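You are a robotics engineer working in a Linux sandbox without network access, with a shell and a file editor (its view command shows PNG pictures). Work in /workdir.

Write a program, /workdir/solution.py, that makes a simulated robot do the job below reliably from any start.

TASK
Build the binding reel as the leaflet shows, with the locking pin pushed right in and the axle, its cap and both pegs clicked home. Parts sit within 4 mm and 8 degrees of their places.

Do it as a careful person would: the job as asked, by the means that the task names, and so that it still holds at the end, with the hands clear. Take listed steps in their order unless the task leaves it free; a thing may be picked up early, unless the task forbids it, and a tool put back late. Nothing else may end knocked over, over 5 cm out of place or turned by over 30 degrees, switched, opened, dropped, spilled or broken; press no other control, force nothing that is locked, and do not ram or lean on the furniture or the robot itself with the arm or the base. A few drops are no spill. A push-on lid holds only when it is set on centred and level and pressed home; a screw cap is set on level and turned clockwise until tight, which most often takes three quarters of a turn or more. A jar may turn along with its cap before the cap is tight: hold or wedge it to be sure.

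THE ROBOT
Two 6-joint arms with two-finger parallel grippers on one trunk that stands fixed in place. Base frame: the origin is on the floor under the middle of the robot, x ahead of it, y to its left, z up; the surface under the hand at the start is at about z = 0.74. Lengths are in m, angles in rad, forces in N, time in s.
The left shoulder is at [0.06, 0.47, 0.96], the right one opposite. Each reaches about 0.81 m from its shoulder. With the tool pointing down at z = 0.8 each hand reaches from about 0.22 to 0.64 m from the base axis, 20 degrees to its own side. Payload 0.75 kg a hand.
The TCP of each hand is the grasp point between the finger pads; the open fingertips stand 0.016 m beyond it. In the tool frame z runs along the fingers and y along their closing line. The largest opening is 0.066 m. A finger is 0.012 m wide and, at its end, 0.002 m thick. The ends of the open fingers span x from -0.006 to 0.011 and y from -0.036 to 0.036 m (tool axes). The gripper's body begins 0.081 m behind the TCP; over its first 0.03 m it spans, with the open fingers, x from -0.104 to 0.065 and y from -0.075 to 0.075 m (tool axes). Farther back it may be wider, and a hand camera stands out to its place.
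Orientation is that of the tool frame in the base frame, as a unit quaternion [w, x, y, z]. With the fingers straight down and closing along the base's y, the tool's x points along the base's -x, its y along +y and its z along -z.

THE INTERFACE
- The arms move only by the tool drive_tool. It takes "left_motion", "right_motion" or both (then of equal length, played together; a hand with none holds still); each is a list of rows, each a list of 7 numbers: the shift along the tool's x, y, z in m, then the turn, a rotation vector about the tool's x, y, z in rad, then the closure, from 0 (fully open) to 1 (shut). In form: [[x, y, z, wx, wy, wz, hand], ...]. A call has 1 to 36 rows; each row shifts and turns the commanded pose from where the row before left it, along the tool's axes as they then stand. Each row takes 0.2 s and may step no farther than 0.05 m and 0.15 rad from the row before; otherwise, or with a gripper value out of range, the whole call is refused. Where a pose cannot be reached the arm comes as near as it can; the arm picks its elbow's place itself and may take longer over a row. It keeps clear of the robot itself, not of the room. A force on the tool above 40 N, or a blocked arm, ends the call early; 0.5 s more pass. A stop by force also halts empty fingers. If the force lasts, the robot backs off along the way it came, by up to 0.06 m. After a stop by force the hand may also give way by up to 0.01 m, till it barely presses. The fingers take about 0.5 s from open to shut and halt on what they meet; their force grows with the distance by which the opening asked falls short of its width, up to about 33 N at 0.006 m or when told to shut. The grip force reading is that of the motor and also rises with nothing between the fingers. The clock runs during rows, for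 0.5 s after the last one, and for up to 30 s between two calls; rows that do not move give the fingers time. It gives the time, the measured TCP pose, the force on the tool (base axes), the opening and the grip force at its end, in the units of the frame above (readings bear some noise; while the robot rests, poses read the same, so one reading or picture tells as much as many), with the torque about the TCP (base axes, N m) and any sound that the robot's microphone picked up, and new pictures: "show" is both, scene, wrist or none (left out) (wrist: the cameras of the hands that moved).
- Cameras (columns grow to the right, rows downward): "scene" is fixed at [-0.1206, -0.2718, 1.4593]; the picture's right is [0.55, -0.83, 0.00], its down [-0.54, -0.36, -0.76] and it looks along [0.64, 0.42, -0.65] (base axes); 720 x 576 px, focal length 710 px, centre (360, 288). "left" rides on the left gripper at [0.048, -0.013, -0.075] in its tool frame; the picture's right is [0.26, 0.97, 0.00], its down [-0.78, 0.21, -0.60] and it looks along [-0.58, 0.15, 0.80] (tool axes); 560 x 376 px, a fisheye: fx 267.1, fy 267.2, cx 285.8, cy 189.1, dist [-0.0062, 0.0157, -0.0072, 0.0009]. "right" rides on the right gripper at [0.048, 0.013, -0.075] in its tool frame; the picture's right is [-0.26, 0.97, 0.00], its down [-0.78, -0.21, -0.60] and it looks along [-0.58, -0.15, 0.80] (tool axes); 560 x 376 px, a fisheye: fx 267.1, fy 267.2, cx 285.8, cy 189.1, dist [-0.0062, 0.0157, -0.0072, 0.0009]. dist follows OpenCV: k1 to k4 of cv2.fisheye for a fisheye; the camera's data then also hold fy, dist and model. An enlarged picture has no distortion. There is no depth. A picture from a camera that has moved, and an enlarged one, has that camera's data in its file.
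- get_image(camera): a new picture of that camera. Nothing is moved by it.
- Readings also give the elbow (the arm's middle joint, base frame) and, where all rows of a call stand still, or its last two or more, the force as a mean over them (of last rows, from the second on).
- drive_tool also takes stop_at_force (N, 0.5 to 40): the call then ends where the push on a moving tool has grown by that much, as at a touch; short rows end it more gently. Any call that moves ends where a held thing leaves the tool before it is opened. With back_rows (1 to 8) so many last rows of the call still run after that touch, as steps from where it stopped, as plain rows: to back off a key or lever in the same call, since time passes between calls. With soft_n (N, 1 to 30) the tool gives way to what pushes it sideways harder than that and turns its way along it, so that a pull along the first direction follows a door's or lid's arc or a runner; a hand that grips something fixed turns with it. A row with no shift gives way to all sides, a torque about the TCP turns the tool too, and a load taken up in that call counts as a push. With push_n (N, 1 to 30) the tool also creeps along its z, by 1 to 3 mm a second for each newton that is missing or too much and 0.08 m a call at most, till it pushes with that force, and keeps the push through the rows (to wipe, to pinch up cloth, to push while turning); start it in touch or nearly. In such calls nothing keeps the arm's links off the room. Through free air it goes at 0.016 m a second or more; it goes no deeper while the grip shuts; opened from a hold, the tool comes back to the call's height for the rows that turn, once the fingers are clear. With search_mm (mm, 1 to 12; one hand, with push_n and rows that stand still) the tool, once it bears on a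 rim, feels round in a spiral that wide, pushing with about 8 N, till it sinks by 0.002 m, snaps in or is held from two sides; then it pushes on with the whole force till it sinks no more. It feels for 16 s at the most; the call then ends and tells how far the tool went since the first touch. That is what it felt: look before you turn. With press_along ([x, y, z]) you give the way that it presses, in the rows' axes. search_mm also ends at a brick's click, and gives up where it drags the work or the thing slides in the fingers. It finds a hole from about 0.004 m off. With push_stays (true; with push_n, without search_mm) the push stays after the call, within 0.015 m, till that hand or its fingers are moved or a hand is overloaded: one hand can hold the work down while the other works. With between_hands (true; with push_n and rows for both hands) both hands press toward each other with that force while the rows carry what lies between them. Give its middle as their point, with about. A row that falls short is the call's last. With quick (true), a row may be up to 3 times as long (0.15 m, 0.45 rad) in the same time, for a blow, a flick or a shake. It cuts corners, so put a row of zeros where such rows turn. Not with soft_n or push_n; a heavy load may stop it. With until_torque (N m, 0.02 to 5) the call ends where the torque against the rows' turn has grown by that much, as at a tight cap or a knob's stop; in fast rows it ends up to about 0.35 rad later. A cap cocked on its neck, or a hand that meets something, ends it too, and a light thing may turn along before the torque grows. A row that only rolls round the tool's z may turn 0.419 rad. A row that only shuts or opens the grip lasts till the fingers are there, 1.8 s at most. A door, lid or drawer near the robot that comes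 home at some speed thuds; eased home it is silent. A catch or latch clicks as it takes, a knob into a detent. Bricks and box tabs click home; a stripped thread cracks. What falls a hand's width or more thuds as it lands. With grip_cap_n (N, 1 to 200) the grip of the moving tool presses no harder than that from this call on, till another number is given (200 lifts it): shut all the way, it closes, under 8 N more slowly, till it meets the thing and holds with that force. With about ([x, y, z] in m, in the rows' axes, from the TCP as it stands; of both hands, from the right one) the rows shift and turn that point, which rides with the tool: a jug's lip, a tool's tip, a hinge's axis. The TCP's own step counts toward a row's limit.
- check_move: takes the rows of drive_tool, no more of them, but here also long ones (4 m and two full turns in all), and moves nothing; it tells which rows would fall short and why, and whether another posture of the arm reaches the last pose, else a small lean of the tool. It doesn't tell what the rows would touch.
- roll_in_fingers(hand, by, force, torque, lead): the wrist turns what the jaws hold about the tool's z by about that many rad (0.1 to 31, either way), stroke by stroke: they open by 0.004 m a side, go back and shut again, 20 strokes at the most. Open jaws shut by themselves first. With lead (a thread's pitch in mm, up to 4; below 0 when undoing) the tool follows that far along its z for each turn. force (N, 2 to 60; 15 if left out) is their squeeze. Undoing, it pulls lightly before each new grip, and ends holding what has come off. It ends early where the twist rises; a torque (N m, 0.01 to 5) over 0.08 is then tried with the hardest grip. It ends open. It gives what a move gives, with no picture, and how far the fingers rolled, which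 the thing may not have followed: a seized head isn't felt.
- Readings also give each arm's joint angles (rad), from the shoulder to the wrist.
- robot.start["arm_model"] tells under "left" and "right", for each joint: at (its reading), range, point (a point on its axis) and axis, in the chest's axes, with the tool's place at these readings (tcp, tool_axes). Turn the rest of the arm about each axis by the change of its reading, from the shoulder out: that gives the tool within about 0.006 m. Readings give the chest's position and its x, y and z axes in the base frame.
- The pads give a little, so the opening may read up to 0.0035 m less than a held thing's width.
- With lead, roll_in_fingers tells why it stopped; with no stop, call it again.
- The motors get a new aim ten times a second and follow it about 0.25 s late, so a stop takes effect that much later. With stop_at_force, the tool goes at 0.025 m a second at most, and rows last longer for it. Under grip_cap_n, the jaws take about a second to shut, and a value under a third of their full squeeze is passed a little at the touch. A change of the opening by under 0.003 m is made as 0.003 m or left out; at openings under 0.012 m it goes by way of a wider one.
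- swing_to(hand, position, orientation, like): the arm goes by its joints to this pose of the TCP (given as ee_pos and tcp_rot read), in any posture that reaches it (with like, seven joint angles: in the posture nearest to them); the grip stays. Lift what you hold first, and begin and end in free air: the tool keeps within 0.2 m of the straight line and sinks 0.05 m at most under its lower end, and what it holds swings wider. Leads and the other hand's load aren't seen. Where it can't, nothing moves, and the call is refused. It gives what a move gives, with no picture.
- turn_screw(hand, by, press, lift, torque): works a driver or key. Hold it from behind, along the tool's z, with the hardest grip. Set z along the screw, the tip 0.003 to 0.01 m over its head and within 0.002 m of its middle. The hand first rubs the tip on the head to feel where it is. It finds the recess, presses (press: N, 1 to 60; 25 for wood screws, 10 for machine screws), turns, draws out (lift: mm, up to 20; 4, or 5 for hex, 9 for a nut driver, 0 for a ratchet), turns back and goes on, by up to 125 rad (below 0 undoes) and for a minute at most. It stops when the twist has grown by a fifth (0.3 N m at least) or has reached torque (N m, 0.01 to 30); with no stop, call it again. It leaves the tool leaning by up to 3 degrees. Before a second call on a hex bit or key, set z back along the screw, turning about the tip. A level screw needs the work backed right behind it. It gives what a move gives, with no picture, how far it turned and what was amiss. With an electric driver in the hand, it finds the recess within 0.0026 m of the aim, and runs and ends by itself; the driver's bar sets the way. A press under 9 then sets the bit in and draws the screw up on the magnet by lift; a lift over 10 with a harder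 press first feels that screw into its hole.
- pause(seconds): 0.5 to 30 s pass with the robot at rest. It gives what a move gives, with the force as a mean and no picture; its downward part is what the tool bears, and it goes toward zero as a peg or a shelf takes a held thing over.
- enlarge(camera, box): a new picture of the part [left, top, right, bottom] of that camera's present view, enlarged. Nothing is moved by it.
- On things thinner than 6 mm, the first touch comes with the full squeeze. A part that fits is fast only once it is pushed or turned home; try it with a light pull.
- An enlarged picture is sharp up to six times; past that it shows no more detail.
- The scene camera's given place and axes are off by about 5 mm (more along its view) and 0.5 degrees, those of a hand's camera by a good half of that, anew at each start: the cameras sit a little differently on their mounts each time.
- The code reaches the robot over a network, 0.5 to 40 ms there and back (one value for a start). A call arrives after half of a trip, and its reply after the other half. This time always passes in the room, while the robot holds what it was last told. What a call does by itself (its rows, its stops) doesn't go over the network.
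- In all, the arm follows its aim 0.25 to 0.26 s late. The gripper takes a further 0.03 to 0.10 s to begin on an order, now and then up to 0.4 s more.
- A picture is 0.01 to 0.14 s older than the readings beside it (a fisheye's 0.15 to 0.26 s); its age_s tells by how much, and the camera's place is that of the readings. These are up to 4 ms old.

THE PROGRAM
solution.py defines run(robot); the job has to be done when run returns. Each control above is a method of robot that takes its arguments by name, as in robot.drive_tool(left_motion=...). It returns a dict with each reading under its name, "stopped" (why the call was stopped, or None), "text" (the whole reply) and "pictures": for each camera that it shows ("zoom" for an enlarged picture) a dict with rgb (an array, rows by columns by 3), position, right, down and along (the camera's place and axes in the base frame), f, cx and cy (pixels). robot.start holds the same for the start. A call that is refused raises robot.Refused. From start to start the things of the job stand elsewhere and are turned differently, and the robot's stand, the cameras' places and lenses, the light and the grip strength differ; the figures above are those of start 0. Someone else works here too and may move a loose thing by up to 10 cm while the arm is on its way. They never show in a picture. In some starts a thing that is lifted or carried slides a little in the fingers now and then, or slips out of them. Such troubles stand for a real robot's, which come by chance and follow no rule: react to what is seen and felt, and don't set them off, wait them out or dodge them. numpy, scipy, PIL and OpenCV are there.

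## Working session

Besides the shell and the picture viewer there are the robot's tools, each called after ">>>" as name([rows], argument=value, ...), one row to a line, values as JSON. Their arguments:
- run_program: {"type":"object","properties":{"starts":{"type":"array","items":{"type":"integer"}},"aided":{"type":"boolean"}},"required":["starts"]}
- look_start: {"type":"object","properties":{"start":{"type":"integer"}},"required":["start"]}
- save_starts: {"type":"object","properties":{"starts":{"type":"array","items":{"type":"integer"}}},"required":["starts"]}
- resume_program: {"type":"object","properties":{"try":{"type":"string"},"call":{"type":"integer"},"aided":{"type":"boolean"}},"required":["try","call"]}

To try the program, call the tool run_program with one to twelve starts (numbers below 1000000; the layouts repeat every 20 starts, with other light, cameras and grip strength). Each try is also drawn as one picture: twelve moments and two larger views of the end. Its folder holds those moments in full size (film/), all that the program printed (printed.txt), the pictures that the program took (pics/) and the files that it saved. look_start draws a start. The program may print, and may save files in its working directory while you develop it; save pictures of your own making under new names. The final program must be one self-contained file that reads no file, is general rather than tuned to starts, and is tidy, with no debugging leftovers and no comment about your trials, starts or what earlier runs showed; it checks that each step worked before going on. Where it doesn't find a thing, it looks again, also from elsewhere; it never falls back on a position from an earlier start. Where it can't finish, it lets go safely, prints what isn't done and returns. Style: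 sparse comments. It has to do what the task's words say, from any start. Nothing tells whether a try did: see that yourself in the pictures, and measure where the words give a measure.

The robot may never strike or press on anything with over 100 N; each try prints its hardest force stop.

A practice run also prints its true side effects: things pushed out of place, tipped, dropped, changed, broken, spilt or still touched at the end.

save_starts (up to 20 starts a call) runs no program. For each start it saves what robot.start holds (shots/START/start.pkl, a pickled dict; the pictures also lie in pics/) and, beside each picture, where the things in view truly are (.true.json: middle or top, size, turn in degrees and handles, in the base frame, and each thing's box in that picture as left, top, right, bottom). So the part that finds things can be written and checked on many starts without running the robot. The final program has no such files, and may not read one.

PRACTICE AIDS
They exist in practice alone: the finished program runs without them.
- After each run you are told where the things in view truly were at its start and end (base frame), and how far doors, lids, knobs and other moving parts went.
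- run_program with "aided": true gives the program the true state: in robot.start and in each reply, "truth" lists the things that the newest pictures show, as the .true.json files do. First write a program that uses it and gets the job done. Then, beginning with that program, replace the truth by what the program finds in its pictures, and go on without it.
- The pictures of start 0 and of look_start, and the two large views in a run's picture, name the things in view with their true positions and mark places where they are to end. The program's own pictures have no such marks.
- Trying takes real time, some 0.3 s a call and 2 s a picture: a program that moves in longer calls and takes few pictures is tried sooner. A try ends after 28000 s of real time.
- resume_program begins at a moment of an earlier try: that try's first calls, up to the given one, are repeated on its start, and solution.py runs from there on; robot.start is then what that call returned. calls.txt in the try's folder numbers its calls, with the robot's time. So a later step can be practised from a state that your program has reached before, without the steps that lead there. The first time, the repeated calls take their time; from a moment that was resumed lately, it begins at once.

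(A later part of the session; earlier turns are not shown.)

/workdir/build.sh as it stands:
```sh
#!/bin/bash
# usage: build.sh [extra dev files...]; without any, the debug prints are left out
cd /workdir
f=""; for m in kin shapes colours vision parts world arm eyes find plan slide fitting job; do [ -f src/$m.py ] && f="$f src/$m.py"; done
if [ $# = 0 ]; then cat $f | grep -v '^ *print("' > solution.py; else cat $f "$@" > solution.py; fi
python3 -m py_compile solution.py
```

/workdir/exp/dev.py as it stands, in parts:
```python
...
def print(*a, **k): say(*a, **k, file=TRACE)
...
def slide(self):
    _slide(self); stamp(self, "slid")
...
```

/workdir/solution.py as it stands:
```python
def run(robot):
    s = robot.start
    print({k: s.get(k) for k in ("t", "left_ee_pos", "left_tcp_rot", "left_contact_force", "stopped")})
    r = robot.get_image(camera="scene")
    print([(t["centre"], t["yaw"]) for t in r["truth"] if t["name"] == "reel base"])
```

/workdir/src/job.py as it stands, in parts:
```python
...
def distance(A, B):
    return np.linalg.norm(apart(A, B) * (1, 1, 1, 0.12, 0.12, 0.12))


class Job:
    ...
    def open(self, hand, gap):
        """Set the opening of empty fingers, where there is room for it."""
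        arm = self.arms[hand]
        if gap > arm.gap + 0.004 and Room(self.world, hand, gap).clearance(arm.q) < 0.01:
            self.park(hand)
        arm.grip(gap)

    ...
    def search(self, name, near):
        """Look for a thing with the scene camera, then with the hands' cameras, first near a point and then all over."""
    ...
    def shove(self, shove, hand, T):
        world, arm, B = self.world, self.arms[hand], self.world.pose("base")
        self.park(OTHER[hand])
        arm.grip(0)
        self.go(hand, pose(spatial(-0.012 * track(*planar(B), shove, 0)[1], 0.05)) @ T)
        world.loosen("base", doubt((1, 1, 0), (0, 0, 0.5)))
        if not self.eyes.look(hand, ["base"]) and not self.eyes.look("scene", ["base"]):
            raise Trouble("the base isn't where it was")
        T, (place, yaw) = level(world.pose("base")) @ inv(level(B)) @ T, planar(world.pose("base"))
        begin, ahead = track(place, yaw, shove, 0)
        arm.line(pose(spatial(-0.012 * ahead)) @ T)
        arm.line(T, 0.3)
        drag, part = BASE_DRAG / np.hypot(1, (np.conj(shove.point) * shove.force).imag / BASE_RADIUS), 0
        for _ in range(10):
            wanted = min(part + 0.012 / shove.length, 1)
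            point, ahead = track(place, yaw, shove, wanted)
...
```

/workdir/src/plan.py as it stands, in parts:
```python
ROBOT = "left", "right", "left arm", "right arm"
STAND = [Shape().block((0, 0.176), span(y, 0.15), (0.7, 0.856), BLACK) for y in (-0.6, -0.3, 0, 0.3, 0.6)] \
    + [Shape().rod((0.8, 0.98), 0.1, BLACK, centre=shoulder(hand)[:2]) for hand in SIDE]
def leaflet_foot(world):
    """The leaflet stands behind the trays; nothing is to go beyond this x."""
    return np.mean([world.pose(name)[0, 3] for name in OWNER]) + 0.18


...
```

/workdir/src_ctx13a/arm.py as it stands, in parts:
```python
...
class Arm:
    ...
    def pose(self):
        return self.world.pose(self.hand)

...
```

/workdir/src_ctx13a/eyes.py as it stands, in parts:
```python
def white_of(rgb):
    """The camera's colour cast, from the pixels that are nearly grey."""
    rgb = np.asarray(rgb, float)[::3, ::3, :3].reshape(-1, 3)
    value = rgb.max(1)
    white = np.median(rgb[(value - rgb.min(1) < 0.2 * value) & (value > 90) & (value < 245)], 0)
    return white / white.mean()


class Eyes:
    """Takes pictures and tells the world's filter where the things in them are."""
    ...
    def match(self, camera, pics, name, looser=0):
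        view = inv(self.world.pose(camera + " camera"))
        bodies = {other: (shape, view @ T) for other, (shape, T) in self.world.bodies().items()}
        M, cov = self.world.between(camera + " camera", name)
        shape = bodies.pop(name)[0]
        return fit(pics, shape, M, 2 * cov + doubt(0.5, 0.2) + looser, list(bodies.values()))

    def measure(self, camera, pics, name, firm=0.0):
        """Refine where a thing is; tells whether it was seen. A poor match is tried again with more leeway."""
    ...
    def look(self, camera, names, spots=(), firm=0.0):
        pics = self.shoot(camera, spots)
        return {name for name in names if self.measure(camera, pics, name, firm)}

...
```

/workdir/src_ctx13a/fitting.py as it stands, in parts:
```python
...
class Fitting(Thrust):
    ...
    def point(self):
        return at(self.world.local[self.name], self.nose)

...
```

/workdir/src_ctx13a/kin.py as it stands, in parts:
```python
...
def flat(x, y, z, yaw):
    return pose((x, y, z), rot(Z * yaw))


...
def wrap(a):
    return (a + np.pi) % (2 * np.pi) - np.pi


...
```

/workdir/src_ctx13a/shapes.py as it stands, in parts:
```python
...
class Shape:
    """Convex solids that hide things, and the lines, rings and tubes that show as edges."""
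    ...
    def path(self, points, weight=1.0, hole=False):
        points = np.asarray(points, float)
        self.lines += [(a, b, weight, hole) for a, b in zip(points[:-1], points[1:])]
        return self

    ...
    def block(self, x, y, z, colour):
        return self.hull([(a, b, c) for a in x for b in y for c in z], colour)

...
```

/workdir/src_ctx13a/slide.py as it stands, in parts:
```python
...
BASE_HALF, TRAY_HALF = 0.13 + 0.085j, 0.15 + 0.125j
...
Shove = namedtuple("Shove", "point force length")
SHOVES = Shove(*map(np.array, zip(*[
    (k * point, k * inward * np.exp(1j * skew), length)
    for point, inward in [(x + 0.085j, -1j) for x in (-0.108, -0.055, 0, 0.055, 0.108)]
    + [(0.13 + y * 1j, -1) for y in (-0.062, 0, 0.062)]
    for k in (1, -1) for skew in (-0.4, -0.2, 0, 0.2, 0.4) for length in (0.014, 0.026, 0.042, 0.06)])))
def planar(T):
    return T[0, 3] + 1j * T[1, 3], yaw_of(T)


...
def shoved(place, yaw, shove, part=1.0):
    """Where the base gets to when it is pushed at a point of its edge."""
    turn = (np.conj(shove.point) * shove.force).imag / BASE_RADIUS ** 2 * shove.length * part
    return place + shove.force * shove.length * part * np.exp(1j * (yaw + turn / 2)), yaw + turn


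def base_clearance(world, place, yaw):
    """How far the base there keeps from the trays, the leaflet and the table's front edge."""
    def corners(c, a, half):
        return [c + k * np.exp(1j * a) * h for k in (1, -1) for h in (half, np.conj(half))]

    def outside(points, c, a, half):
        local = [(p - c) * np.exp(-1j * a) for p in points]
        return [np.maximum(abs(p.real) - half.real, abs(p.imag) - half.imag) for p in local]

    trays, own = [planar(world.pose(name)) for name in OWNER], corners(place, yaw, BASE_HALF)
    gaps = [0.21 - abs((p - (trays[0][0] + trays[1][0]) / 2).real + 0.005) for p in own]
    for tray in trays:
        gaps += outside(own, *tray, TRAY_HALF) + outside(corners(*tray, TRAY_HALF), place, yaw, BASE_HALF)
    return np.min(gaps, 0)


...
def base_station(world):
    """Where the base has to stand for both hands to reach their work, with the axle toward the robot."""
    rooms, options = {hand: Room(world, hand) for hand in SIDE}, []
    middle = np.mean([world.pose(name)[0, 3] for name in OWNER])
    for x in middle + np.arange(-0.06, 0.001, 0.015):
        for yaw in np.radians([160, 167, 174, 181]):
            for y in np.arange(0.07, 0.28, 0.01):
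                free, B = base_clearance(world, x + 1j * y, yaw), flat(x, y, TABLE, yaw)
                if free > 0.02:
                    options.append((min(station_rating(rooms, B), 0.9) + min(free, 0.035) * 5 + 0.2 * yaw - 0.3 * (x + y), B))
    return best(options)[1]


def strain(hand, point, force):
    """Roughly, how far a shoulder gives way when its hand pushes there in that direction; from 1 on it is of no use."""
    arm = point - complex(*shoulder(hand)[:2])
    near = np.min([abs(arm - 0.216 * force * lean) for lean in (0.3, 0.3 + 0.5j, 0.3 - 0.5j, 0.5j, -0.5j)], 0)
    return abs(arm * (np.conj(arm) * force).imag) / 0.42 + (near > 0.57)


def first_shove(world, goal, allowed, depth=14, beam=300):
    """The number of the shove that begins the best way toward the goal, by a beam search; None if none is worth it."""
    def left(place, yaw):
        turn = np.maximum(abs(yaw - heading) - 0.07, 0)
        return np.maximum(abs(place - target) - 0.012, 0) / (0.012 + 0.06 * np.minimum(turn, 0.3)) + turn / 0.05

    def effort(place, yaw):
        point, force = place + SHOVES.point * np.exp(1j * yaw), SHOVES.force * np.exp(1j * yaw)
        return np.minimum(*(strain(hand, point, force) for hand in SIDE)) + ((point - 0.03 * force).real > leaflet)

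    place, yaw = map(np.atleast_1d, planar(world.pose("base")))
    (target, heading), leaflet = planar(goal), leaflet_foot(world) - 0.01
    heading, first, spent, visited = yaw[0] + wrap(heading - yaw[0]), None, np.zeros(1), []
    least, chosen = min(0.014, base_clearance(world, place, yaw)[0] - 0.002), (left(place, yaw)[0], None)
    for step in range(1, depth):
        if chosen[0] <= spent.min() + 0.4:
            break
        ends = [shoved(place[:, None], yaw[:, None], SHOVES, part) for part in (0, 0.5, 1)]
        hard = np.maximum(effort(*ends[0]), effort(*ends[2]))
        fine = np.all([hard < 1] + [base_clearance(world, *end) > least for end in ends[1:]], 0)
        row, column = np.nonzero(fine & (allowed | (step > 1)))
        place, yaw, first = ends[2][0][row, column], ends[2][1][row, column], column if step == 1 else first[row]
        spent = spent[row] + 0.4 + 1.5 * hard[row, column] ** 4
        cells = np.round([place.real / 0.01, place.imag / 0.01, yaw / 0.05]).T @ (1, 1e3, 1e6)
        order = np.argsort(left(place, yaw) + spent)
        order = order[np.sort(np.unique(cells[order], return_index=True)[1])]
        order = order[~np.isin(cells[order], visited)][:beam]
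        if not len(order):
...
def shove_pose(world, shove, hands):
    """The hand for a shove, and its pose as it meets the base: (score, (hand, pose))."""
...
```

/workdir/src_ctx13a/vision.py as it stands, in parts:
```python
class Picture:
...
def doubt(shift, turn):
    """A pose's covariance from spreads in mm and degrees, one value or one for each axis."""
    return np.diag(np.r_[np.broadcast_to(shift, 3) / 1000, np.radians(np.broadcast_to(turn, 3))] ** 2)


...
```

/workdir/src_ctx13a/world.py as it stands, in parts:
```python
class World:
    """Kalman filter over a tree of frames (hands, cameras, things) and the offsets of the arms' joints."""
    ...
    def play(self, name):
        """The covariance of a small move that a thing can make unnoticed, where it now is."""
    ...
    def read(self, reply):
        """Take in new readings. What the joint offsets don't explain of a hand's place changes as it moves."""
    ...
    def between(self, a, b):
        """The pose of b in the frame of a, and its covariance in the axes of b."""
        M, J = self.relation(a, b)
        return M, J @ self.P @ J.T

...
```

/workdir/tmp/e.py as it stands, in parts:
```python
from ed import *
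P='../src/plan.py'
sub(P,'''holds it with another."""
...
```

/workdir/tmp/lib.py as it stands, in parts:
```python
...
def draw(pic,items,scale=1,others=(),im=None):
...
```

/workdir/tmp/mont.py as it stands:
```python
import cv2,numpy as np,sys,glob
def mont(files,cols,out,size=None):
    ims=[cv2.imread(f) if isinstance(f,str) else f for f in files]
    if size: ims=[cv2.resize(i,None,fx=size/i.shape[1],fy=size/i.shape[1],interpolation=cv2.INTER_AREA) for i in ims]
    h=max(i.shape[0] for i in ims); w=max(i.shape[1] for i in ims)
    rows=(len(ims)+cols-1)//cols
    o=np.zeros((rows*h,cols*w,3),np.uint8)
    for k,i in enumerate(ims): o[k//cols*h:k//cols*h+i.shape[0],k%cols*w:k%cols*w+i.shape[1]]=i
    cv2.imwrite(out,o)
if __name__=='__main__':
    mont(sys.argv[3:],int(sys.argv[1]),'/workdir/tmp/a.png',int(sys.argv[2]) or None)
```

```bash
cd /workdir && cat > tmp/r410.py <<'EOF'
exec(open('/workdir/tmp/lib.py').read())
import __main__
camera,d,pics=pickle.load(open('/workdir/runs/050_start410/looks/0060.pkl','rb'))
w=World.__new__(World); w.__dict__=d
j=json.load(open('/workdir/runs/049_start410/pics/076_left.json')); j['rgb']=cv2.imread('/workdir/runs/049_start410/pics/076_left.png')[...,::-1]
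pic=Picture(j,white_of(cv2.imread('/workdir/runs/049_start410/pics/000_left.png')[...,::-1]))
e=Eyes.__new__(Eyes); e.world=w
M=w.between('left camera','base')[0]; V=w.pose('left camera')
print(planar(w.pose('base')))
ims=[]
for wider in (0,3,8):
    f=e.match('left',[pic],'base',wider**2*w.play('base'))
    print(wider,f and (round(f.share,2),round(f.firm,2),round(f.support),planar(V@f.pose)))
    ims.append(draw(pic,[(SHAPES['base'],f.pose if f else M)]))
print(e.measure('left',[pic],'base'), planar(w.pose('base')))
cv2.imwrite('/workdir/tmp/a.png',np.hstack(ims))
EOF
rm -f tmp/a.png; python3 tmp/r410.py; grep -h -A1 "^AT\|^base off" runs/04[5-8]*/trace.txt | grep -E "^ #[0-9]+ [lr]: base" | sed -E 's/.*base ([0-9.]+)\/([0-9.]+)\/([0-9]+) ([0-9.]+)mm ([0-9.]+)d.*/\1 \2 \3 \4 \5/' | head -0; python3 - <<'EOF'
import glob,re,numpy as np
rows=[]
for f in glob.glob('/workdir/runs/04[5-8]*/trace.txt'):
    L=open(f).read().split('\n')
    for i,l in enumerate(L):
        if l.startswith('base off'):
            for m in L[i+1:i+3]:
                r=re.match(r' #\d+ ([lrs]): base ([\d.]+)/([\d.]+)/(\d+) ([\d.]+)mm ([\d.]+)d(.*)',m)
                if r and 'tray' not in m and 'red' not in m and 'post' not in m: rows.append((f[14:26],r[1],*map(float,r.groups()[1:6]),r[7][:60]))
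print(len(rows))
a=np.array([r[2:7] for r in rows]); print(np.percentile(a,[0,2,5,10,25,50,90,98,100],axis=0))
for r in rows:
    if r[3]<0.5 or r[2]<0.7 or r[5]>9: print(r)
EOF
```

```text
(np.complex128(0.41903579114997275+0.27359156394532674j), np.float64(-1.035001384970219))
0 (np.float64(0.01), np.float64(-0.0), 1, (np.complex128(0.41780335009854375+0.27308813882049965j), np.float64(-1.0375147197390149)))
3 (np.float64(0.01), np.float64(0.0), 1, (np.complex128(0.41794063943080845+0.27326768944788615j), np.float64(-1.0390456569449027)))
8 (np.float64(0.63), np.float64(0.0), 51, (np.complex128(0.4113038358067097+0.2991993369574636j), np.float64(-1.0241359899906208)))
True (np.complex128(0.4114418713132207+0.2990309145546312j), np.float64(-1.0242703882061244))
263
[[7.0000e-02 0.0000e+00 1.0000e+01 1.0000e-01 0.0000e+00]
 [7.3960e-01 4.7200e-02 6.6000e+01 2.0000e-01 1.0000e-01]
 [7.8100e-01 4.9300e-01 1.0300e+02 3.0000e-01 1.0000e-01]
 [8.2000e-01 5.7000e-01 1.1820e+02 4.0000e-01 1.0000e-01]
 [8.9000e-01 7.1000e-01 1.4700e+02 7.0000e-01 2.0000e-01]
 [9.4000e-01 8.4000e-01 1.9000e+02 1.0000e+00 2.0000e-01]
 [9.8000e-01 9.5800e-01 2.6700e+02 2.1000e+00 5.0000e-01]
 [1.0000e+00 9.9000e-01 3.3036e+02 3.0760e+00 7.0000e-01]
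 [1.0000e+00 1.0000e+00 3.5500e+02 1.1500e+01 1.1000e+00]]
('048_start179', 'l', 1.0, 0.03, 106.0, 0.7, 0.1, '')
('045_start127', 'l', 0.82, 0.49, 139.0, 1.3, 0.1, '')
('046_start105', 'r', 0.07, 0.0, 10.0, 0.3, 0.3, '; base 0.20/0.04/21 10.5mm 2.4d; base 0.78/0.61/35 37.4mm 0.')
('046_start105', 'r', 0.87, 0.69, 177.0, 11.5, 1.1, '')
('046_start105', 'l', 0.46, 0.03, 133.0, 1.5, 0.2, '; base 0.62/0.06/175 19.6mm 1.0d')
('047_start141', 'r', 0.85, 0.46, 80.0, 0.3, 0.2, '')
('047_start141', 'l', 0.65, 0.3, 66.0, 1.6, 0.3, '; base 0.65/0.30/66 1.6mm 0.3d')
('047_start149', 'l', 1.0, 0.03, 111.0, 1.4, 0.1, '')
('048_start165', 'r', 0.22, 0.07, 13.0, 1.1, 0.3, '; base 0.22/0.07/12 1.0mm 0.3d; base 0.22/0.07/12 0.9mm 0.4d')
('048_start165', 'r', 0.54, 0.35, 241.0, 2.2, 0.2, '; base 0.54/0.35/241 2.2mm 0.2d; base 0.54/0.35/241 2.2mm 0.')
('046_start119', 'l', 1.0, 0.04, 106.0, 0.3, 0.2, '')
('045_start119', 'l', 1.0, 0.04, 107.0, 0.1, 0.2, '')
('047_start151', 'l', 0.86, 0.19, 45.0, 0.6, 0.1, '')
('047_start150', 'l', 0.91, 0.46, 177.0, 1.0, 0.2, '')
('045_start130', 'l', 0.83, 0.21, 147.0, 3.1, 0.3, '')
```

View /workdir/tmp/a.png

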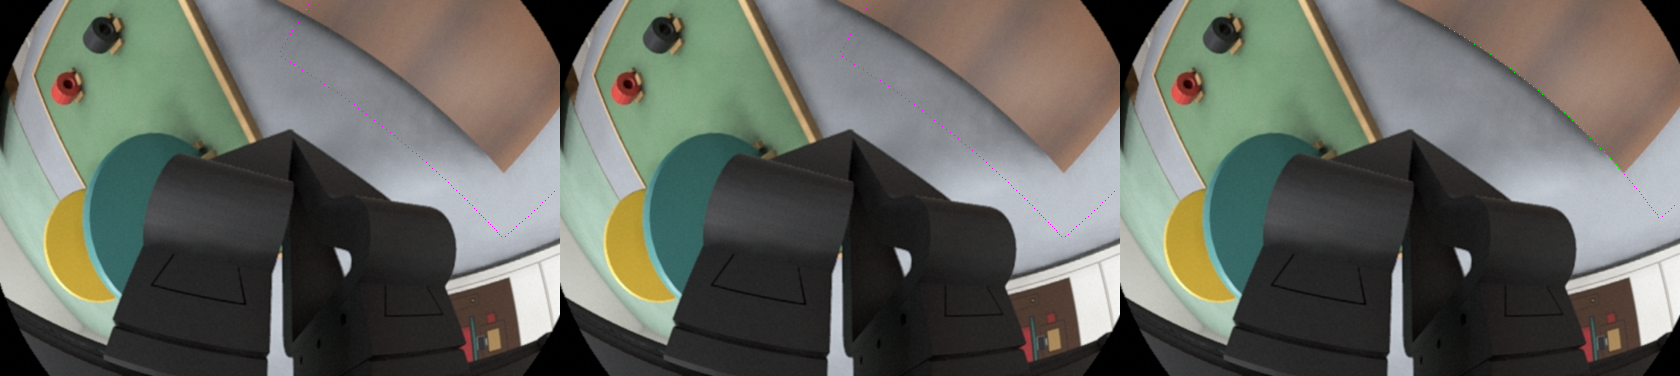

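```bash
cd /workdir && cat > tmp/s1.py <<'EOF'
exec(open('/workdir/tmp/lib.py').read())
w=World.__new__(World); w.__dict__=pickle.load(open('/workdir/runs/050_start410/w01.pkl','rb'))
print([planar(w.pose(n)) for n in OWNER], leaflet_foot(w))
# feasibility of pushes near the stand: point x, force direction
for y in (0.2,0.3,0.42):
  print('y',y)
  for ang in (0,30,60,90,120,150,-30,-60,-90,-120,-150):
    f=np.exp(1j*np.radians(ang)); row=[]
    for x in (0.19,0.205,0.22,0.235,0.25,0.27):
        sh=Shove(0.085j,-1j,0.026); yaw=np.angle(f/-1j); place=x+1j*y-sh.point*np.exp(1j*yaw)
        w.put('base',None,flat(place.real,place.imag,TABLE,yaw),doubt(1,1))
        row.append(shove_pose(w,sh,list(SIDE))[0])
    print(ang,np.round(row,2))
EOF
time python3 tmp/s1.py
```

```text
[(np.complex128(0.3868648982186896+0.5921533247185042j), np.float64(-0.0010292622911890616)), (np.complex128(0.38001565326332043-0.04446481157112261j), np.float64(-0.049136287313020686))] 0.5634402757410051
y 0.2
0 [-0.24 -0.19 -0.15 -0.07 -0.07  0.9 ]
30 [-0.32 -0.2  -0.07 -0.03  0.73  1.07]
60 [-0.15  0.77  0.95  1.05  1.04  1.24]
90 [0.98 1.14 1.11 1.28 1.28 1.38]
120 [0.4  1.19 1.29 1.29 1.29 1.4 ]
150 [-0.15  0.88  1.2   1.29  1.39  1.39]
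-30 [-0.32 -0.19 -0.14 -0.04  0.78  1.01]
-60 [-0.15  0.79  0.99  1.17  1.19  1.19]
-90 [0.98 1.18 1.18 1.28 1.28 1.27]
-120 [0.5  1.25 1.26 1.25 1.25 1.24]
-150 [-0.15  1.26  1.25  1.3   1.34  1.34]
y 0.3
0 [-0.32 -0.32 -0.15 -0.07 -0.07  0.89]
30 [-0.32 -0.32 -0.15 -0.04  0.78  1.17]
60 [-0.14  0.78  0.98  1.16  1.17  1.27]
90 [0.99 1.19 1.18 1.29 1.28 1.38]
120 [0.51 1.19 1.29 1.29 1.29 1.4 ]
150 [-0.2   0.87  1.21  1.29  1.4   1.4 ]
-30 [-0.32 -0.32 -0.21 -0.04  0.7   0.82]
-60 [-0.15  0.75  0.9   1.02  1.1   1.19]
-90 [0.99 1.18 1.18 1.2  1.26 1.28]
-120 [0.51 1.27 1.28 1.28 1.28 1.27]
-150 [-0.2   1.28  1.28  1.28  1.38  1.38]
y 0.42
0 [-0.32 -0.18 -0.16 -0.16 -0.13  0.75]
30 [-0.32 -0.32 -0.22 -0.04  0.79  1.19]
60 [-0.15  0.79  0.99  1.16  1.18  1.29]
90 [0.96 1.19 1.19 1.25 1.29 1.29]
120 [0.46 1.19 1.21 1.28 1.29 1.34]
150 [-0.2   0.82  1.16  1.23  1.31  1.4 ]
-30 [-0.27 -0.14 -0.21 -0.04  0.71  0.93]
-60 [-0.1   0.7   0.89  1.06  1.14  1.18]
-90 [0.91 1.15 1.19 1.19 1.21 1.29]
-120 [0.5  1.19 1.19 1.25 1.29 1.29]
-150 [-0.2   1.11  1.19  1.28  1.29  1.35]
real	0m53.255s
user	0m53.367s
sys	0m0.084s
```

```bash
cd /workdir && cp src/slide.py tmp/slide_old.py && python3 - <<'EOF'
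def sub(p,a,b):
    s=open(p).read(); assert s.count(a)==1,(p,a); open(p,'w').write(s.replace(a,b))
p='src/slide.py'
sub(p,'''    """How far the base there keeps from the trays, the leaflet and the table's front edge."""''',
'''    """How far the base there keeps from the table's front edge, from the leaflet and from each tray."""''')
sub(p,'''    gaps = [0.21 - abs((p - (trays[0][0] + trays[1][0]) / 2).real + 0.005) for p in own]
    for tray in trays:
        gaps += outside(own, *tray, TRAY_HALF) + outside(corners(*tray, TRAY_HALF), place, yaw, BASE_HALF)
    return np.min(gaps, 0)
''','''    gaps = [[0.21 + side * ((p - (trays[0][0] + trays[1][0]) / 2).real + 0.005) for p in own] for side in (1, -1)]
    gaps += [outside(own, *tray, TRAY_HALF) + outside(corners(*tray, TRAY_HALF), place, yaw, BASE_HALF) for tray in trays]
    return np.stack([np.min(gap, 0) for gap in gaps], -1)
''')
sub(p,"base_clearance(world, x + 1j * y, yaw), flat","base_clearance(world, x + 1j * y, yaw).min(), flat")
sub(p,'''        return np.minimum(*(strain(hand, point, force) for hand in SIDE)) + ((point - 0.03 * force).real > leaflet)
''','''        cramped = ((point - 0.03 * force).real > leaflet) | (point.real < STAND_FRONT + 0.02 + 0.065 * force.real.clip(0) ** 2)
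        return np.minimum(*(strain(hand, point, force) for hand in SIDE)) + cramped
''')
sub(p,"least, chosen = min(0.014, base_clearance","least, chosen = np.minimum(0.014, base_clearance")
sub(p,"[base_clearance(world, *end) > least for end in ends[1:]]","[(base_clearance(world, *end) > least).all(-1) for end in ends[1:]]")
p='src/plan.py'
sub(p,"STAND = [Shape().block((0, 0.176),","STAND_FRONT = 0.176\nSTAND = [Shape().block((0, STAND_FRONT),")
p='src/job.py'
sub(p,'''        if not self.eyes.look(hand, ["base"]) and not self.eyes.look("scene", ["base"]):
''','''        if not any(self.eyes.look(camera, ["base"]) for camera in (hand, "scene")) or distance(world.pose("base"), B) > 0.01:
''')
EOF
cat > tmp/s2.py <<'EOF'
exec(open('/workdir/tmp/lib.py').read())
old = sys.argv[1]=='old'
new_clear=base_clearance
if old:
    ns=dict(globals()); exec(open('/workdir/tmp/slide_old.py').read(),ns); first=ns['first_shove']
else: first=first_shove
w=World.__new__(World); w.__dict__=pickle.load(open('/workdir/runs/050_start410/w01.pkl','rb'))
goal=base_station(w); print(planar(goal))
rng=np.random.default_rng(1)
def sim(p,y):
    log=[]
    for k in range(20):
        w.put('base',None,flat(p.real,p.imag,TABLE,y),doubt(1,1))
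        if distance(w.pose('base'),goal)<0.025: return k,log
        allowed=np.ones(len(SHOVES.point),bool); sh=None
        while (i:=first(w,goal,allowed)) is not None:
            s=Shove(*(c[i] for c in SHOVES))
            if shove_pose(w,s,list(SIDE))[0]>0.13: sh=s;break
            allowed&=(SHOVES.point!=s.point)|(SHOVES.length<s.length)
        if sh is None: return 'stuck',log
        p,y=shoved(p,y,sh,rng.uniform(.9,1.03)); u=sh.length/0.06
        p+=u*complex(*rng.normal(size=2)*0.005); y+=u*rng.normal()*0.05
        log.append((round(p.real*1000),round(p.imag*1000),round(np.degrees(y)),round(new_clear(w,p,y).min()*1000)))
    return 'loop',log
for x,yy,a in [(0.331,0.314,-71),(0.286,0.301,-104),(0.368,0.276,-59),(0.31,0.29,-80)]:
    t=time.time(); print((x,yy,a),sim(x+1j*yy,np.radians(a)),round(time.time()-t),flush=True)
EOF
(timeout 400 python3 tmp/s2.py old > tmp/o_old.txt 2>&1 &) ; timeout 400 python3 tmp/s2.py new; cat tmp/o_old.txt
```

```text
(np.complex128(0.32344027574100503+0.19999999999999996j), np.float64(-3.12413936106985))
(0.331, 0.314, -71) (5, [(365, 266, -98, 47), (422, 254, -121, 21), (381, 294, -143, 27), (337, 256, -159, 17), (336, 197, -178, 20)]) 3
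(0.286, 0.301, -104) (6, [(295, 248, -100, 21), (311, 303, -109, 14), (364, 295, -137, 21), (346, 310, -149, 17), (339, 252, -162, 21), (323, 193, -180, 20)]) 4
(0.368, 0.276, -59) (6, [(413, 313, -89, 22), (359, 299, -110, 17), (398, 290, -131, 23), (367, 231, -156, 14), (345, 257, -176, 41), (323, 206, -178, 21)]) 5
(0.31, 0.29, -80) (5, [(339, 241, -92, 28), (399, 254, -107, 27), (331, 264, -138, 9), (376, 220, -169, 26), (332, 191, -179, 16)]) 4
```

```bash
cd /workdir && sleep 20; cat tmp/o_old.txt; ls runs/04[5-8]*/looks/*.after | head -1; cat > tmp/s3.py <<'EOF'
exec(open('/workdir/tmp/lib.py').read())
old = sys.argv[1]=='old'
new_clear=base_clearance
if old:
    ns=dict(globals()); exec(open('/workdir/tmp/slide_old.py').read(),ns); first=ns['first_shove']
else: first=first_shove
def sim(w,goal,p,y,rng):
    log=[]
    for k in range(22):
        w.put('base',None,flat(p.real,p.imag,TABLE,y),doubt(1,1))
        if distance(w.pose('base'),goal)<0.025: return k,log
        allowed=np.ones(len(SHOVES.point),bool); sh=None
        while (i:=first(w,goal,allowed)) is not None:
            s=Shove(*(c[i] for c in SHOVES))
            if shove_pose(w,s,list(SIDE))[0]>0.13: sh=s;break
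            allowed&=(SHOVES.point!=s.point)|(SHOVES.length<s.length)
        if sh is None: return 'stuck%d/%d'%(distance(w.pose('base'),goal)*1000,np.degrees(wrap(y-3.02))),log
        p,y=shoved(p,y,sh,rng.uniform(.9,1.03)); u=sh.length/0.06
        p+=u*complex(*rng.normal(size=2)*0.005); y+=u*rng.normal()*0.05
        log.append(round(new_clear(w,p,y).min()*1000))
    return 'loop',log
seen={}
for d in sorted(glob.glob('/workdir/runs/04[5-8]*'))[::-1]:
    lay=int(d.split('start')[1])%20
    import re
    m=re.search(r'== survey call (\d+)',open(d+'/trace.txt').read()) if os.path.exists(d+'/trace.txt') else None
    if lay in seen or not m: continue
    seen[lay]=d+'/looks/%04d.after'%int(m[1])
for lay in sorted(seen):
    w=World.__new__(World); w.__dict__=pickle.load(open(seen[lay],'rb')); w.P=w.P.astype(float)
    goal=base_station(w); p0,y0=planar(w.pose('base')); out=[]
    for k in range(3):
        rng=np.random.default_rng(lay*10+k); p=p0
        while k:
            p=p0+rng.uniform(0.03,0.1)*np.exp(1j*rng.uniform(0,7))
            if new_clear(w,p,y0).min()>0.002: break
        r,log=sim(w,goal,p,y0,rng); out.append((r,min(log,default=99)))
    print(lay,out,flush=True)
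EOF
(timeout 500 python3 tmp/s3.py old > tmp/o_old.txt 2>&1 &) ; timeout 500 python3 tmp/s3.py new > tmp/o_new.txt 2>&1; sleep 5; paste tmp/o_new.txt tmp/o_old.txt
```

```text
(np.complex128(0.32344027574100503+0.19999999999999996j), np.float64(-3.12413936106985))
(0.331, 0.314, -71) (11, [(284, 289, -103, 3), (285, 301, -104, 3), (287, 288, -103, 7), (288, 300, -104, 5), (289, 287, -104, 7), (293, 302, -106, 6), (322, 277, -121, 13), (374, 267, -151, 45), (402, 212, -173, 27), (384, 234, -167, 36), (329, 203, -181, 29)]) 34
(0.286, 0.301, -104) (5, [(288, 288, -104, 6), (293, 302, -108, 4), (329, 286, -127, 15), (376, 242, -155, 25), (335, 204, -179, 30)]) 14
runs/045_start112/looks/0004.after
0 [(10, 23), (11, 17), (12, 16)]	0 [(10, 23), (11, 17), (8, 9)]
1 [(7, 21), (7, 1), (10, 9)]	1 [(7, 21), (7, 1), (10, 9)]
2 [(2, 25), (1, 22), (4, 24)]	2 [(2, 25), (1, 22), (4, 24)]
3 [(4, 15), (3, 21), (7, 14)]	3 [(4, 15), (3, 21), (7, 14)]
4 [(6, 14), (11, 18), (6, 18)]	4 [(6, 14), (11, 18), (6, 18)]
5 [(11, 18), (10, 8), (8, 14)]	5 [(11, 18), (10, 8), (10, 3)]
6 [(2, 31), (3, 17), (3, 20)]	6 [(2, 31), (3, 17), (3, 20)]
7 [(7, 11), (7, 27), (9, 12)]	7 [(7, 11), (7, 27), (10, 17)]
8 [(2, 13), (2, 33), (3, 12)]	8 [(2, 13), (2, 33), (3, 12)]
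9 [(6, 4), (6, 22), (5, 10)]	9 [(6, 4), (6, 22), (5, 10)]
10 [(6, 8), (7, 1), (7, 20)]	10 [(6, 8), (8, 14), (6, 28)]
11 [(5, 15), (8, 10), (6, 13)]	11 [(5, 15), (8, 10), (6, 13)]
12 [(5, 8), (5, 13), (5, 20)]	12 [(5, 8), (5, 11), (5, 20)]
13 [(3, 27), (6, 12), (3, 20)]	13 [(3, 27), (6, 12), (3, 20)]
14 [(9, 17), (7, 10), (7, 19)]	14 [(9, 17), (8, 10), (7, 19)]
15 [(3, 5), (3, 25), (3, 25)]	15 [(3, 5), (3, 25), (3, 25)]
16 [(3, 26), (2, 40), (3, 24)]	16 [(3, 26), (2, 40), (3, 24)]
17 [(2, 20), (2, 29), (3, 27)]	17 [(2, 20), (2, 29), (3, 27)]
18 [(2, 18), (3, 35), (2, 30)]	18 [(2, 18), (3, 35), (2, 30)]
19 [(4, 17), (4, 32), (4, 18)]	19 [(4, 17), (4, 32), (4, 18)]
	, 275, -143, 39), (378, 237, -155, 20), (335, 208, -177, 28)]) 42
	(0.31, 0.29, -80) (5, [(325, 260, -99, 37), (384, 252, -127, 16), (344, 287, -151, 21), (377, 235, -170, 36), (327, 205, -180, 28)]) 6
```

```bash
cd /workdir && python3 - <<'EOF'
import glob,re
tot=0
for f in sorted(glob.glob('/workdir/runs/04[5-8]*/trace.txt')):
    L=open(f).read().split('\n')
    for i,l in enumerate(L):
        m=re.match(r' #(\d+) ([lrs]): (.*)',l)
        if not m: continue
        items=[re.match(r'(.+?) ([\d.]+)/(-?[\d.]+)/(\d+) ([\d.]+)mm ([\d.]+)d',x) for x in m[3].split('; ')]
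        by={}
        for it in items:
            if it: by.setdefault(it[1],[]).append(tuple(map(float,it.groups()[1:])))
        for n,v in by.items():
            s=v[0]
            for o in v[1:]:
                if o[0]>max(s[0]+.13,.6) and o[2]>1.15*s[2]: s=o
            if s is not v[0] and s[2]>25:
                tot+=1
                if s[1]<0.2 and s[3]>6: print(f[14:26],m[1],m[2],n,v[0][:3],s)
print(tot)
EOF
for s in 405 409; do echo $s; awk '{print $1,$2,$4}' runs/049_start$s/calls.txt | awk 'NR>1{d=$2-p; if ($3=="drive_tool" && 0) print} {p=$2}'; cat runs/049_start$s/printed.txt; done; cat src/fitting.py
```

```text
046_start105 225 l base (0.46, 0.03, 133.0) (0.62, 0.06, 175.0, 19.6, 1.0)
58
405
409


CLICKS = "axle", "cap", "first peg", "second peg"
CIRCLE = np.exp(1j * np.linspace(0, 2 * np.pi, 9))


class Thrust:
    """One hand moving a part along the line that leads to its seat."""

    def __init__(self, job, hand, name, place):
        self.job, self.world, self.arm, self.hand, self.name = job, job.world, job.arms[hand], hand, name
        self.part, self.local, job.worker = PARTS[name], place_on_host(name, place), hand

    @property
    def seat(self):
        return self.world.pose(self.part.host) @ self.local

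    @property
    def off(self):
        """Where the point that bears the force is from its last place, in the seat's axes."""
        return at(inv(self.seat) @ self.arm.pose, self.point) - at(self.grasp, self.point)

    def tool(self, P):
        return self.seat @ P @ self.grasp

    def press(self, steps):
        """Take the part through (pose, force along its way) steps."""
        self.arm.press([(self.tool(P), -self.seat[:3, 2] * force) for P, force in steps], self.point)
        print("  press", round(steps[-1][0][2, 3] * 1000, 1), steps[-1][1], "off", self.off * 1000, "F", self.job.robot.last[self.hand + "_contact_force"] @ self.seat[:3, :3], "W" * (len(steps) > 5))

    def advance(self, depth):
        """Go on to that distance from the seat in light steps; tells whether the part got there."""
        stuck = 0
        while (before := self.off[2]) > depth + 0.0015:
            if stuck > 3:
                return False
            if stuck:
                self.press(self.coax(before - 0.002, stuck))
            else:
                self.press([(along(max(before - 0.005, depth)), 1.5)])
            stuck = 0 if before - self.off[2] > 0.0012 else stuck + 1
        return True

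    def click(self, count):
        """Press ever harder, and then rock the part too, till more than `count` clicks have been heard."""
        if self.name not in CLICKS or self.world.clicks > count:
            return
        helper = self.name in BRACED and self.job.hold_down(OTHER[self.hand], self.seat[:3, 3])
        # The post leans back under a push, which tilts the axle's hole upward.
        rocking = spatial(0.035 * np.r_[CIRCLE, 0]) + 0.02 * np.cross(Z, self.seat[2, :3])
        for step, force in enumerate((4, 7, 9, 11, 11, 13, 16, 19, 22, 25)):
            leans = rocking if step > 3 else [0 * Z]
            self.press([(pose(Z * (self.off[2] - 0.0015), rot(lean)), force) for lean in leans])
            if self.world.clicks > count or self.off[2] < -0.014:
                break
        self.arm.relax()
        if helper:
            helper.relax()
            helper.leave(helper.haven)
            self.job.park(helper.hand, alone=True)


class Push(Thrust):
    """Shut fingertips pushing a part the rest of its way."""

    point = TIP

    def __init__(self, job, name):
        place = PARTS[name].place @ job.spin(name)
        score, (hand, self.grasp) = plan_push(job.world, name, job.world.pose(PARTS[name].host) @ place_on_host(name, place))
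        print("push", name, hand, round(score, 2))
        if score <= 0:
            raise Trouble(f"no room to push the {name} home")
        super().__init__(job, hand, name, place)

    def coax(self, depth, level):
        return [(along(depth), 1.5 + 1.2 * level)]

    def run(self, count):
        job = self.job
        job.park(OTHER[self.hand])
        self.arm.grip(0)
        job.go(self.hand, self.tool(along(job.proud(self.name) + 0.03)))
        job.look_at(self.hand, self.name)
        # A part that stands askew is met at its end, and drawn into line only under pressure.
        in_line, end = self.grasp, Z * at(self.grasp, TIP)[2]
        self.grasp = pose(at(inv(self.seat) @ self.world.pose(self.name), end) * (1, 1, 0)) @ in_line
        self.arm.trim(self.tool(along(job.proud(self.name) + 0.005)), TIP, 0.001, self.seat[:3, 2])
        self.advance(-0.002)
        self.grasp = in_line
        self.click(count)
        job.assume(self.name, max(self.off[2], 0))
        self.arm.leave(self.tool(along(self.off[2] + 0.035)))


class Fitting(Thrust):
    """One hand putting the part that it holds into its place."""

    def __init__(self, job, hand, name, place):
        super().__init__(job, hand, name, place)
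        self.nose, self.cameras = Z * SHAPES[name].corners[:, 2].min(), ["scene", hand]

    @property
    def grasp(self):
        return inv(self.world.local[self.name])

    @property
    def point(self):
        return at(self.world.local[self.name], self.nose)

    @property
    def mouth(self):
        return at(self.seat, self.nose + Z * self.part.stroke)

    def look(self, cameras):
        """How many cameras saw the part, or what takes it, if that is fewer. The base alone counts for a little."""
        self.job.check_grip(self.hand, self.name)
        self.world.shake(self.name)
        middle = (self.mouth + at(self.world.pose(self.name), self.nose)) / 2
        radius = max(0.035, np.abs(SHAPES[self.name].corners[:, :2]).max() * 1.25)
        seen = [self.job.look_at(camera, self.name, (middle, radius)) for camera in cameras]
        part, host, base = (sum(name in names for names in seen) for name in (self.name, self.part.host, "base"))
        return min(part, max(host, base / 4))

    def coax(self, depth, level):
        return [(pose(p), 1.5 + 0.5 * level) for p in spatial(0.001 * (level + 0.3) * np.r_[CIRCLE, 0], depth)]

    def entry(self, height):
        """The part's pose before its hole. The post's foot has no lead-in, so it goes in by one corner."""
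        return self.cornered(0.0022, height, 1) if self.name == "post" else along(self.part.stroke + height)

    def cornered(self, inset, height, lean):
        corner = np.array([0.012, 0.02, 0])
        tilt = rot(np.array([-0.065, 0.11, 0]) * lean)
        return pose(corner + (-inset, -inset, self.part.stroke + height), tilt) @ pose(-corner)

    def call_helper(self):
        """Bring the other hand's camera to where it sees what this hand's camera can't."""
        other, axis = OTHER[self.hand], self.seat[:3, 2]
        first = unit(self.mouth - self.world.pose(self.hand + " camera")[:3, 3])
        blind = unit(first - axis * (first @ axis))
        path = plan_view(self.world, other, self.mouth, 0.17, [self.name, self.part.host],
                         lambda sight: 0.1 + np.linalg.norm(np.cross(sight, blind)) ** 2)
        if path:
            self.job.route(other, path)
            self.cameras = [other, "scene", self.hand]

    def line_up(self):
        for _ in range(4):
            seen = self.look(self.cameras)
            if seen < 2 and len(self.cameras) < 3:
                self.call_helper()
                seen = self.look(self.cameras)
            if not seen:
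                return False
            miss = self.off - at(self.entry(0.003), self.nose) + self.nose
            print("  miss", miss * 1000, step_of(self.seat @ self.entry(0), self.world.pose(self.name))[3:] * 57.3, seen)
            if np.hypot(*miss[:2]) < 0.0012 and abs(miss[2]) < 0.0025:
                break
            left = self.arm.trim(self.tool(self.entry(0.003)), self.point, 0.0006, self.seat[:3, 2])
            print("  trim", left * 1000)
            if np.linalg.norm(miss) < 0.008 and left < 0.0014:
                break
        return True

    def engage(self):
        """Lead the part a little way into its hole; tells whether it went."""
        stroke = self.part.stroke
        if self.name == "post":
            self.press([(self.cornered(0.0022, -0.002, 1), 0.5)])
            self.press([(self.cornered(-0.003, -0.004, 1), 1.5)])
            self.press([(self.cornered(-0.002, -0.006, 0.6), 2), (self.cornered(-0.001, -0.009, 0.2), 2)])
        else:
            self.press([(along(stroke), 0), (along(stroke - 0.002), 0.5)])
        if not self.advance(stroke - 0.008):
            return False
        self.look([self.hand])
        print("  engaged", self.off * 1000)
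        return self.off[2] < stroke - 0.003 and np.hypot(*self.off[:2]) < 0.005

    def release(self):
        arm, back = self.arm, standoff(self.name, self.grasp)
        depth = max(self.off[2], 0)
        arm.relax()
        arm.grip(self.job.width[self.hand] + 0.009)
        self.job.assume(self.name, depth)
        arm.haven = arm.pose @ along(-back)
        arm.leave(arm.haven)

    def run(self, count):
        """Put the part in and let go of it."""
        job, short = self.job, SHORT.get(self.name, 0)
        job.go(self.hand, self.tool(self.entry(0.03)))
        if not self.look([self.hand]) and not self.look(["scene"]):
            self.call_helper()
            if not self.look(self.cameras[:1]) and not self.look(self.cameras):
                job.search("base", job.spot("base")[0])
                job.slide_base()
                raise Trouble(f"the {self.name} and its place couldn't be seen together")
        for attempt in range(4):
            self.arm.line(self.tool(self.entry(0.007)), 0.3)
            if attempt == 1:
                self.call_helper()
            if self.line_up() and self.engage() and (self.advance(short) or self.off[2] < short + 0.005):
                break
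        else:
            raise Trouble(f"the {self.name} won't go in")
        try:
            if not short:
                self.press([(along(self.off[2] - 0.003), 3)])
            self.click(count)
        finally:
            self.release()
```

```bash
cd /workdir && ./build.sh && cp solution.py tmp/final_053.py && diff tmp/final_049.py solution.py
```

```text
1182c1182,1183
< STAND = [Shape().block((0, 0.176), span(y, 0.15), (0.7, 0.856), BLACK) for y in (-0.6, -0.3, 0, 0.3, 0.6)] \
---
> STAND_FRONT = 0.176
> STAND = [Shape().block((0, STAND_FRONT), span(y, 0.15), (0.7, 0.856), BLACK) for y in (-0.6, -0.3, 0, 0.3, 0.6)] \
1584c1585
<     """How far the base there keeps from the trays, the leaflet and the table's front edge."""
---
>     """How far the base there keeps from the table's front edge, from the leaflet and from each tray."""
1593,1596c1594,1596
<     gaps = [0.21 - abs((p - (trays[0][0] + trays[1][0]) / 2).real + 0.005) for p in own]
<     for tray in trays:
<         gaps += outside(own, *tray, TRAY_HALF) + outside(corners(*tray, TRAY_HALF), place, yaw, BASE_HALF)
<     return np.min(gaps, 0)
---
>     gaps = [[0.21 + side * ((p - (trays[0][0] + trays[1][0]) / 2).real + 0.005) for p in own] for side in (1, -1)]
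>     gaps += [outside(own, *tray, TRAY_HALF) + outside(corners(*tray, TRAY_HALF), place, yaw, BASE_HALF) for tray in trays]
>     return np.stack([np.min(gap, 0) for gap in gaps], -1)
1613c1613
<                 free, B = base_clearance(world, x + 1j * y, yaw), flat(x, y, TABLE, yaw)
---
>                 free, B = base_clearance(world, x + 1j * y, yaw).min(), flat(x, y, TABLE, yaw)
1634c1634,1635
<         return np.minimum(*(strain(hand, point, force) for hand in SIDE)) + ((point - 0.03 * force).real > leaflet)
---
>         cramped = ((point - 0.03 * force).real > leaflet) | (point.real < STAND_FRONT + 0.02 + 0.065 * force.real.clip(0) ** 2)
>         return np.minimum(*(strain(hand, point, force) for hand in SIDE)) + cramped
1639c1640
<     least, chosen = min(0.014, base_clearance(world, place, yaw)[0] - 0.002), (left(place, yaw)[0], None)
---
>     least, chosen = np.minimum(0.014, base_clearance(world, place, yaw)[0] - 0.002), (left(place, yaw)[0], None)
1645c1646
<         fine = np.all([hard < 1] + [base_clearance(world, *end) > least for end in ends[1:]], 0)
---
>         fine = np.all([hard < 1] + [(base_clearance(world, *end) > least).all(-1) for end in ends[1:]], 0)
2049c2050
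<         if not self.eyes.look(hand, ["base"]) and not self.eyes.look("scene", ["base"]):
---
>         if not any(self.eyes.look(camera, ["base"]) for camera in (hand, "scene")) or distance(world.pose("base"), B) > 0.01:
```

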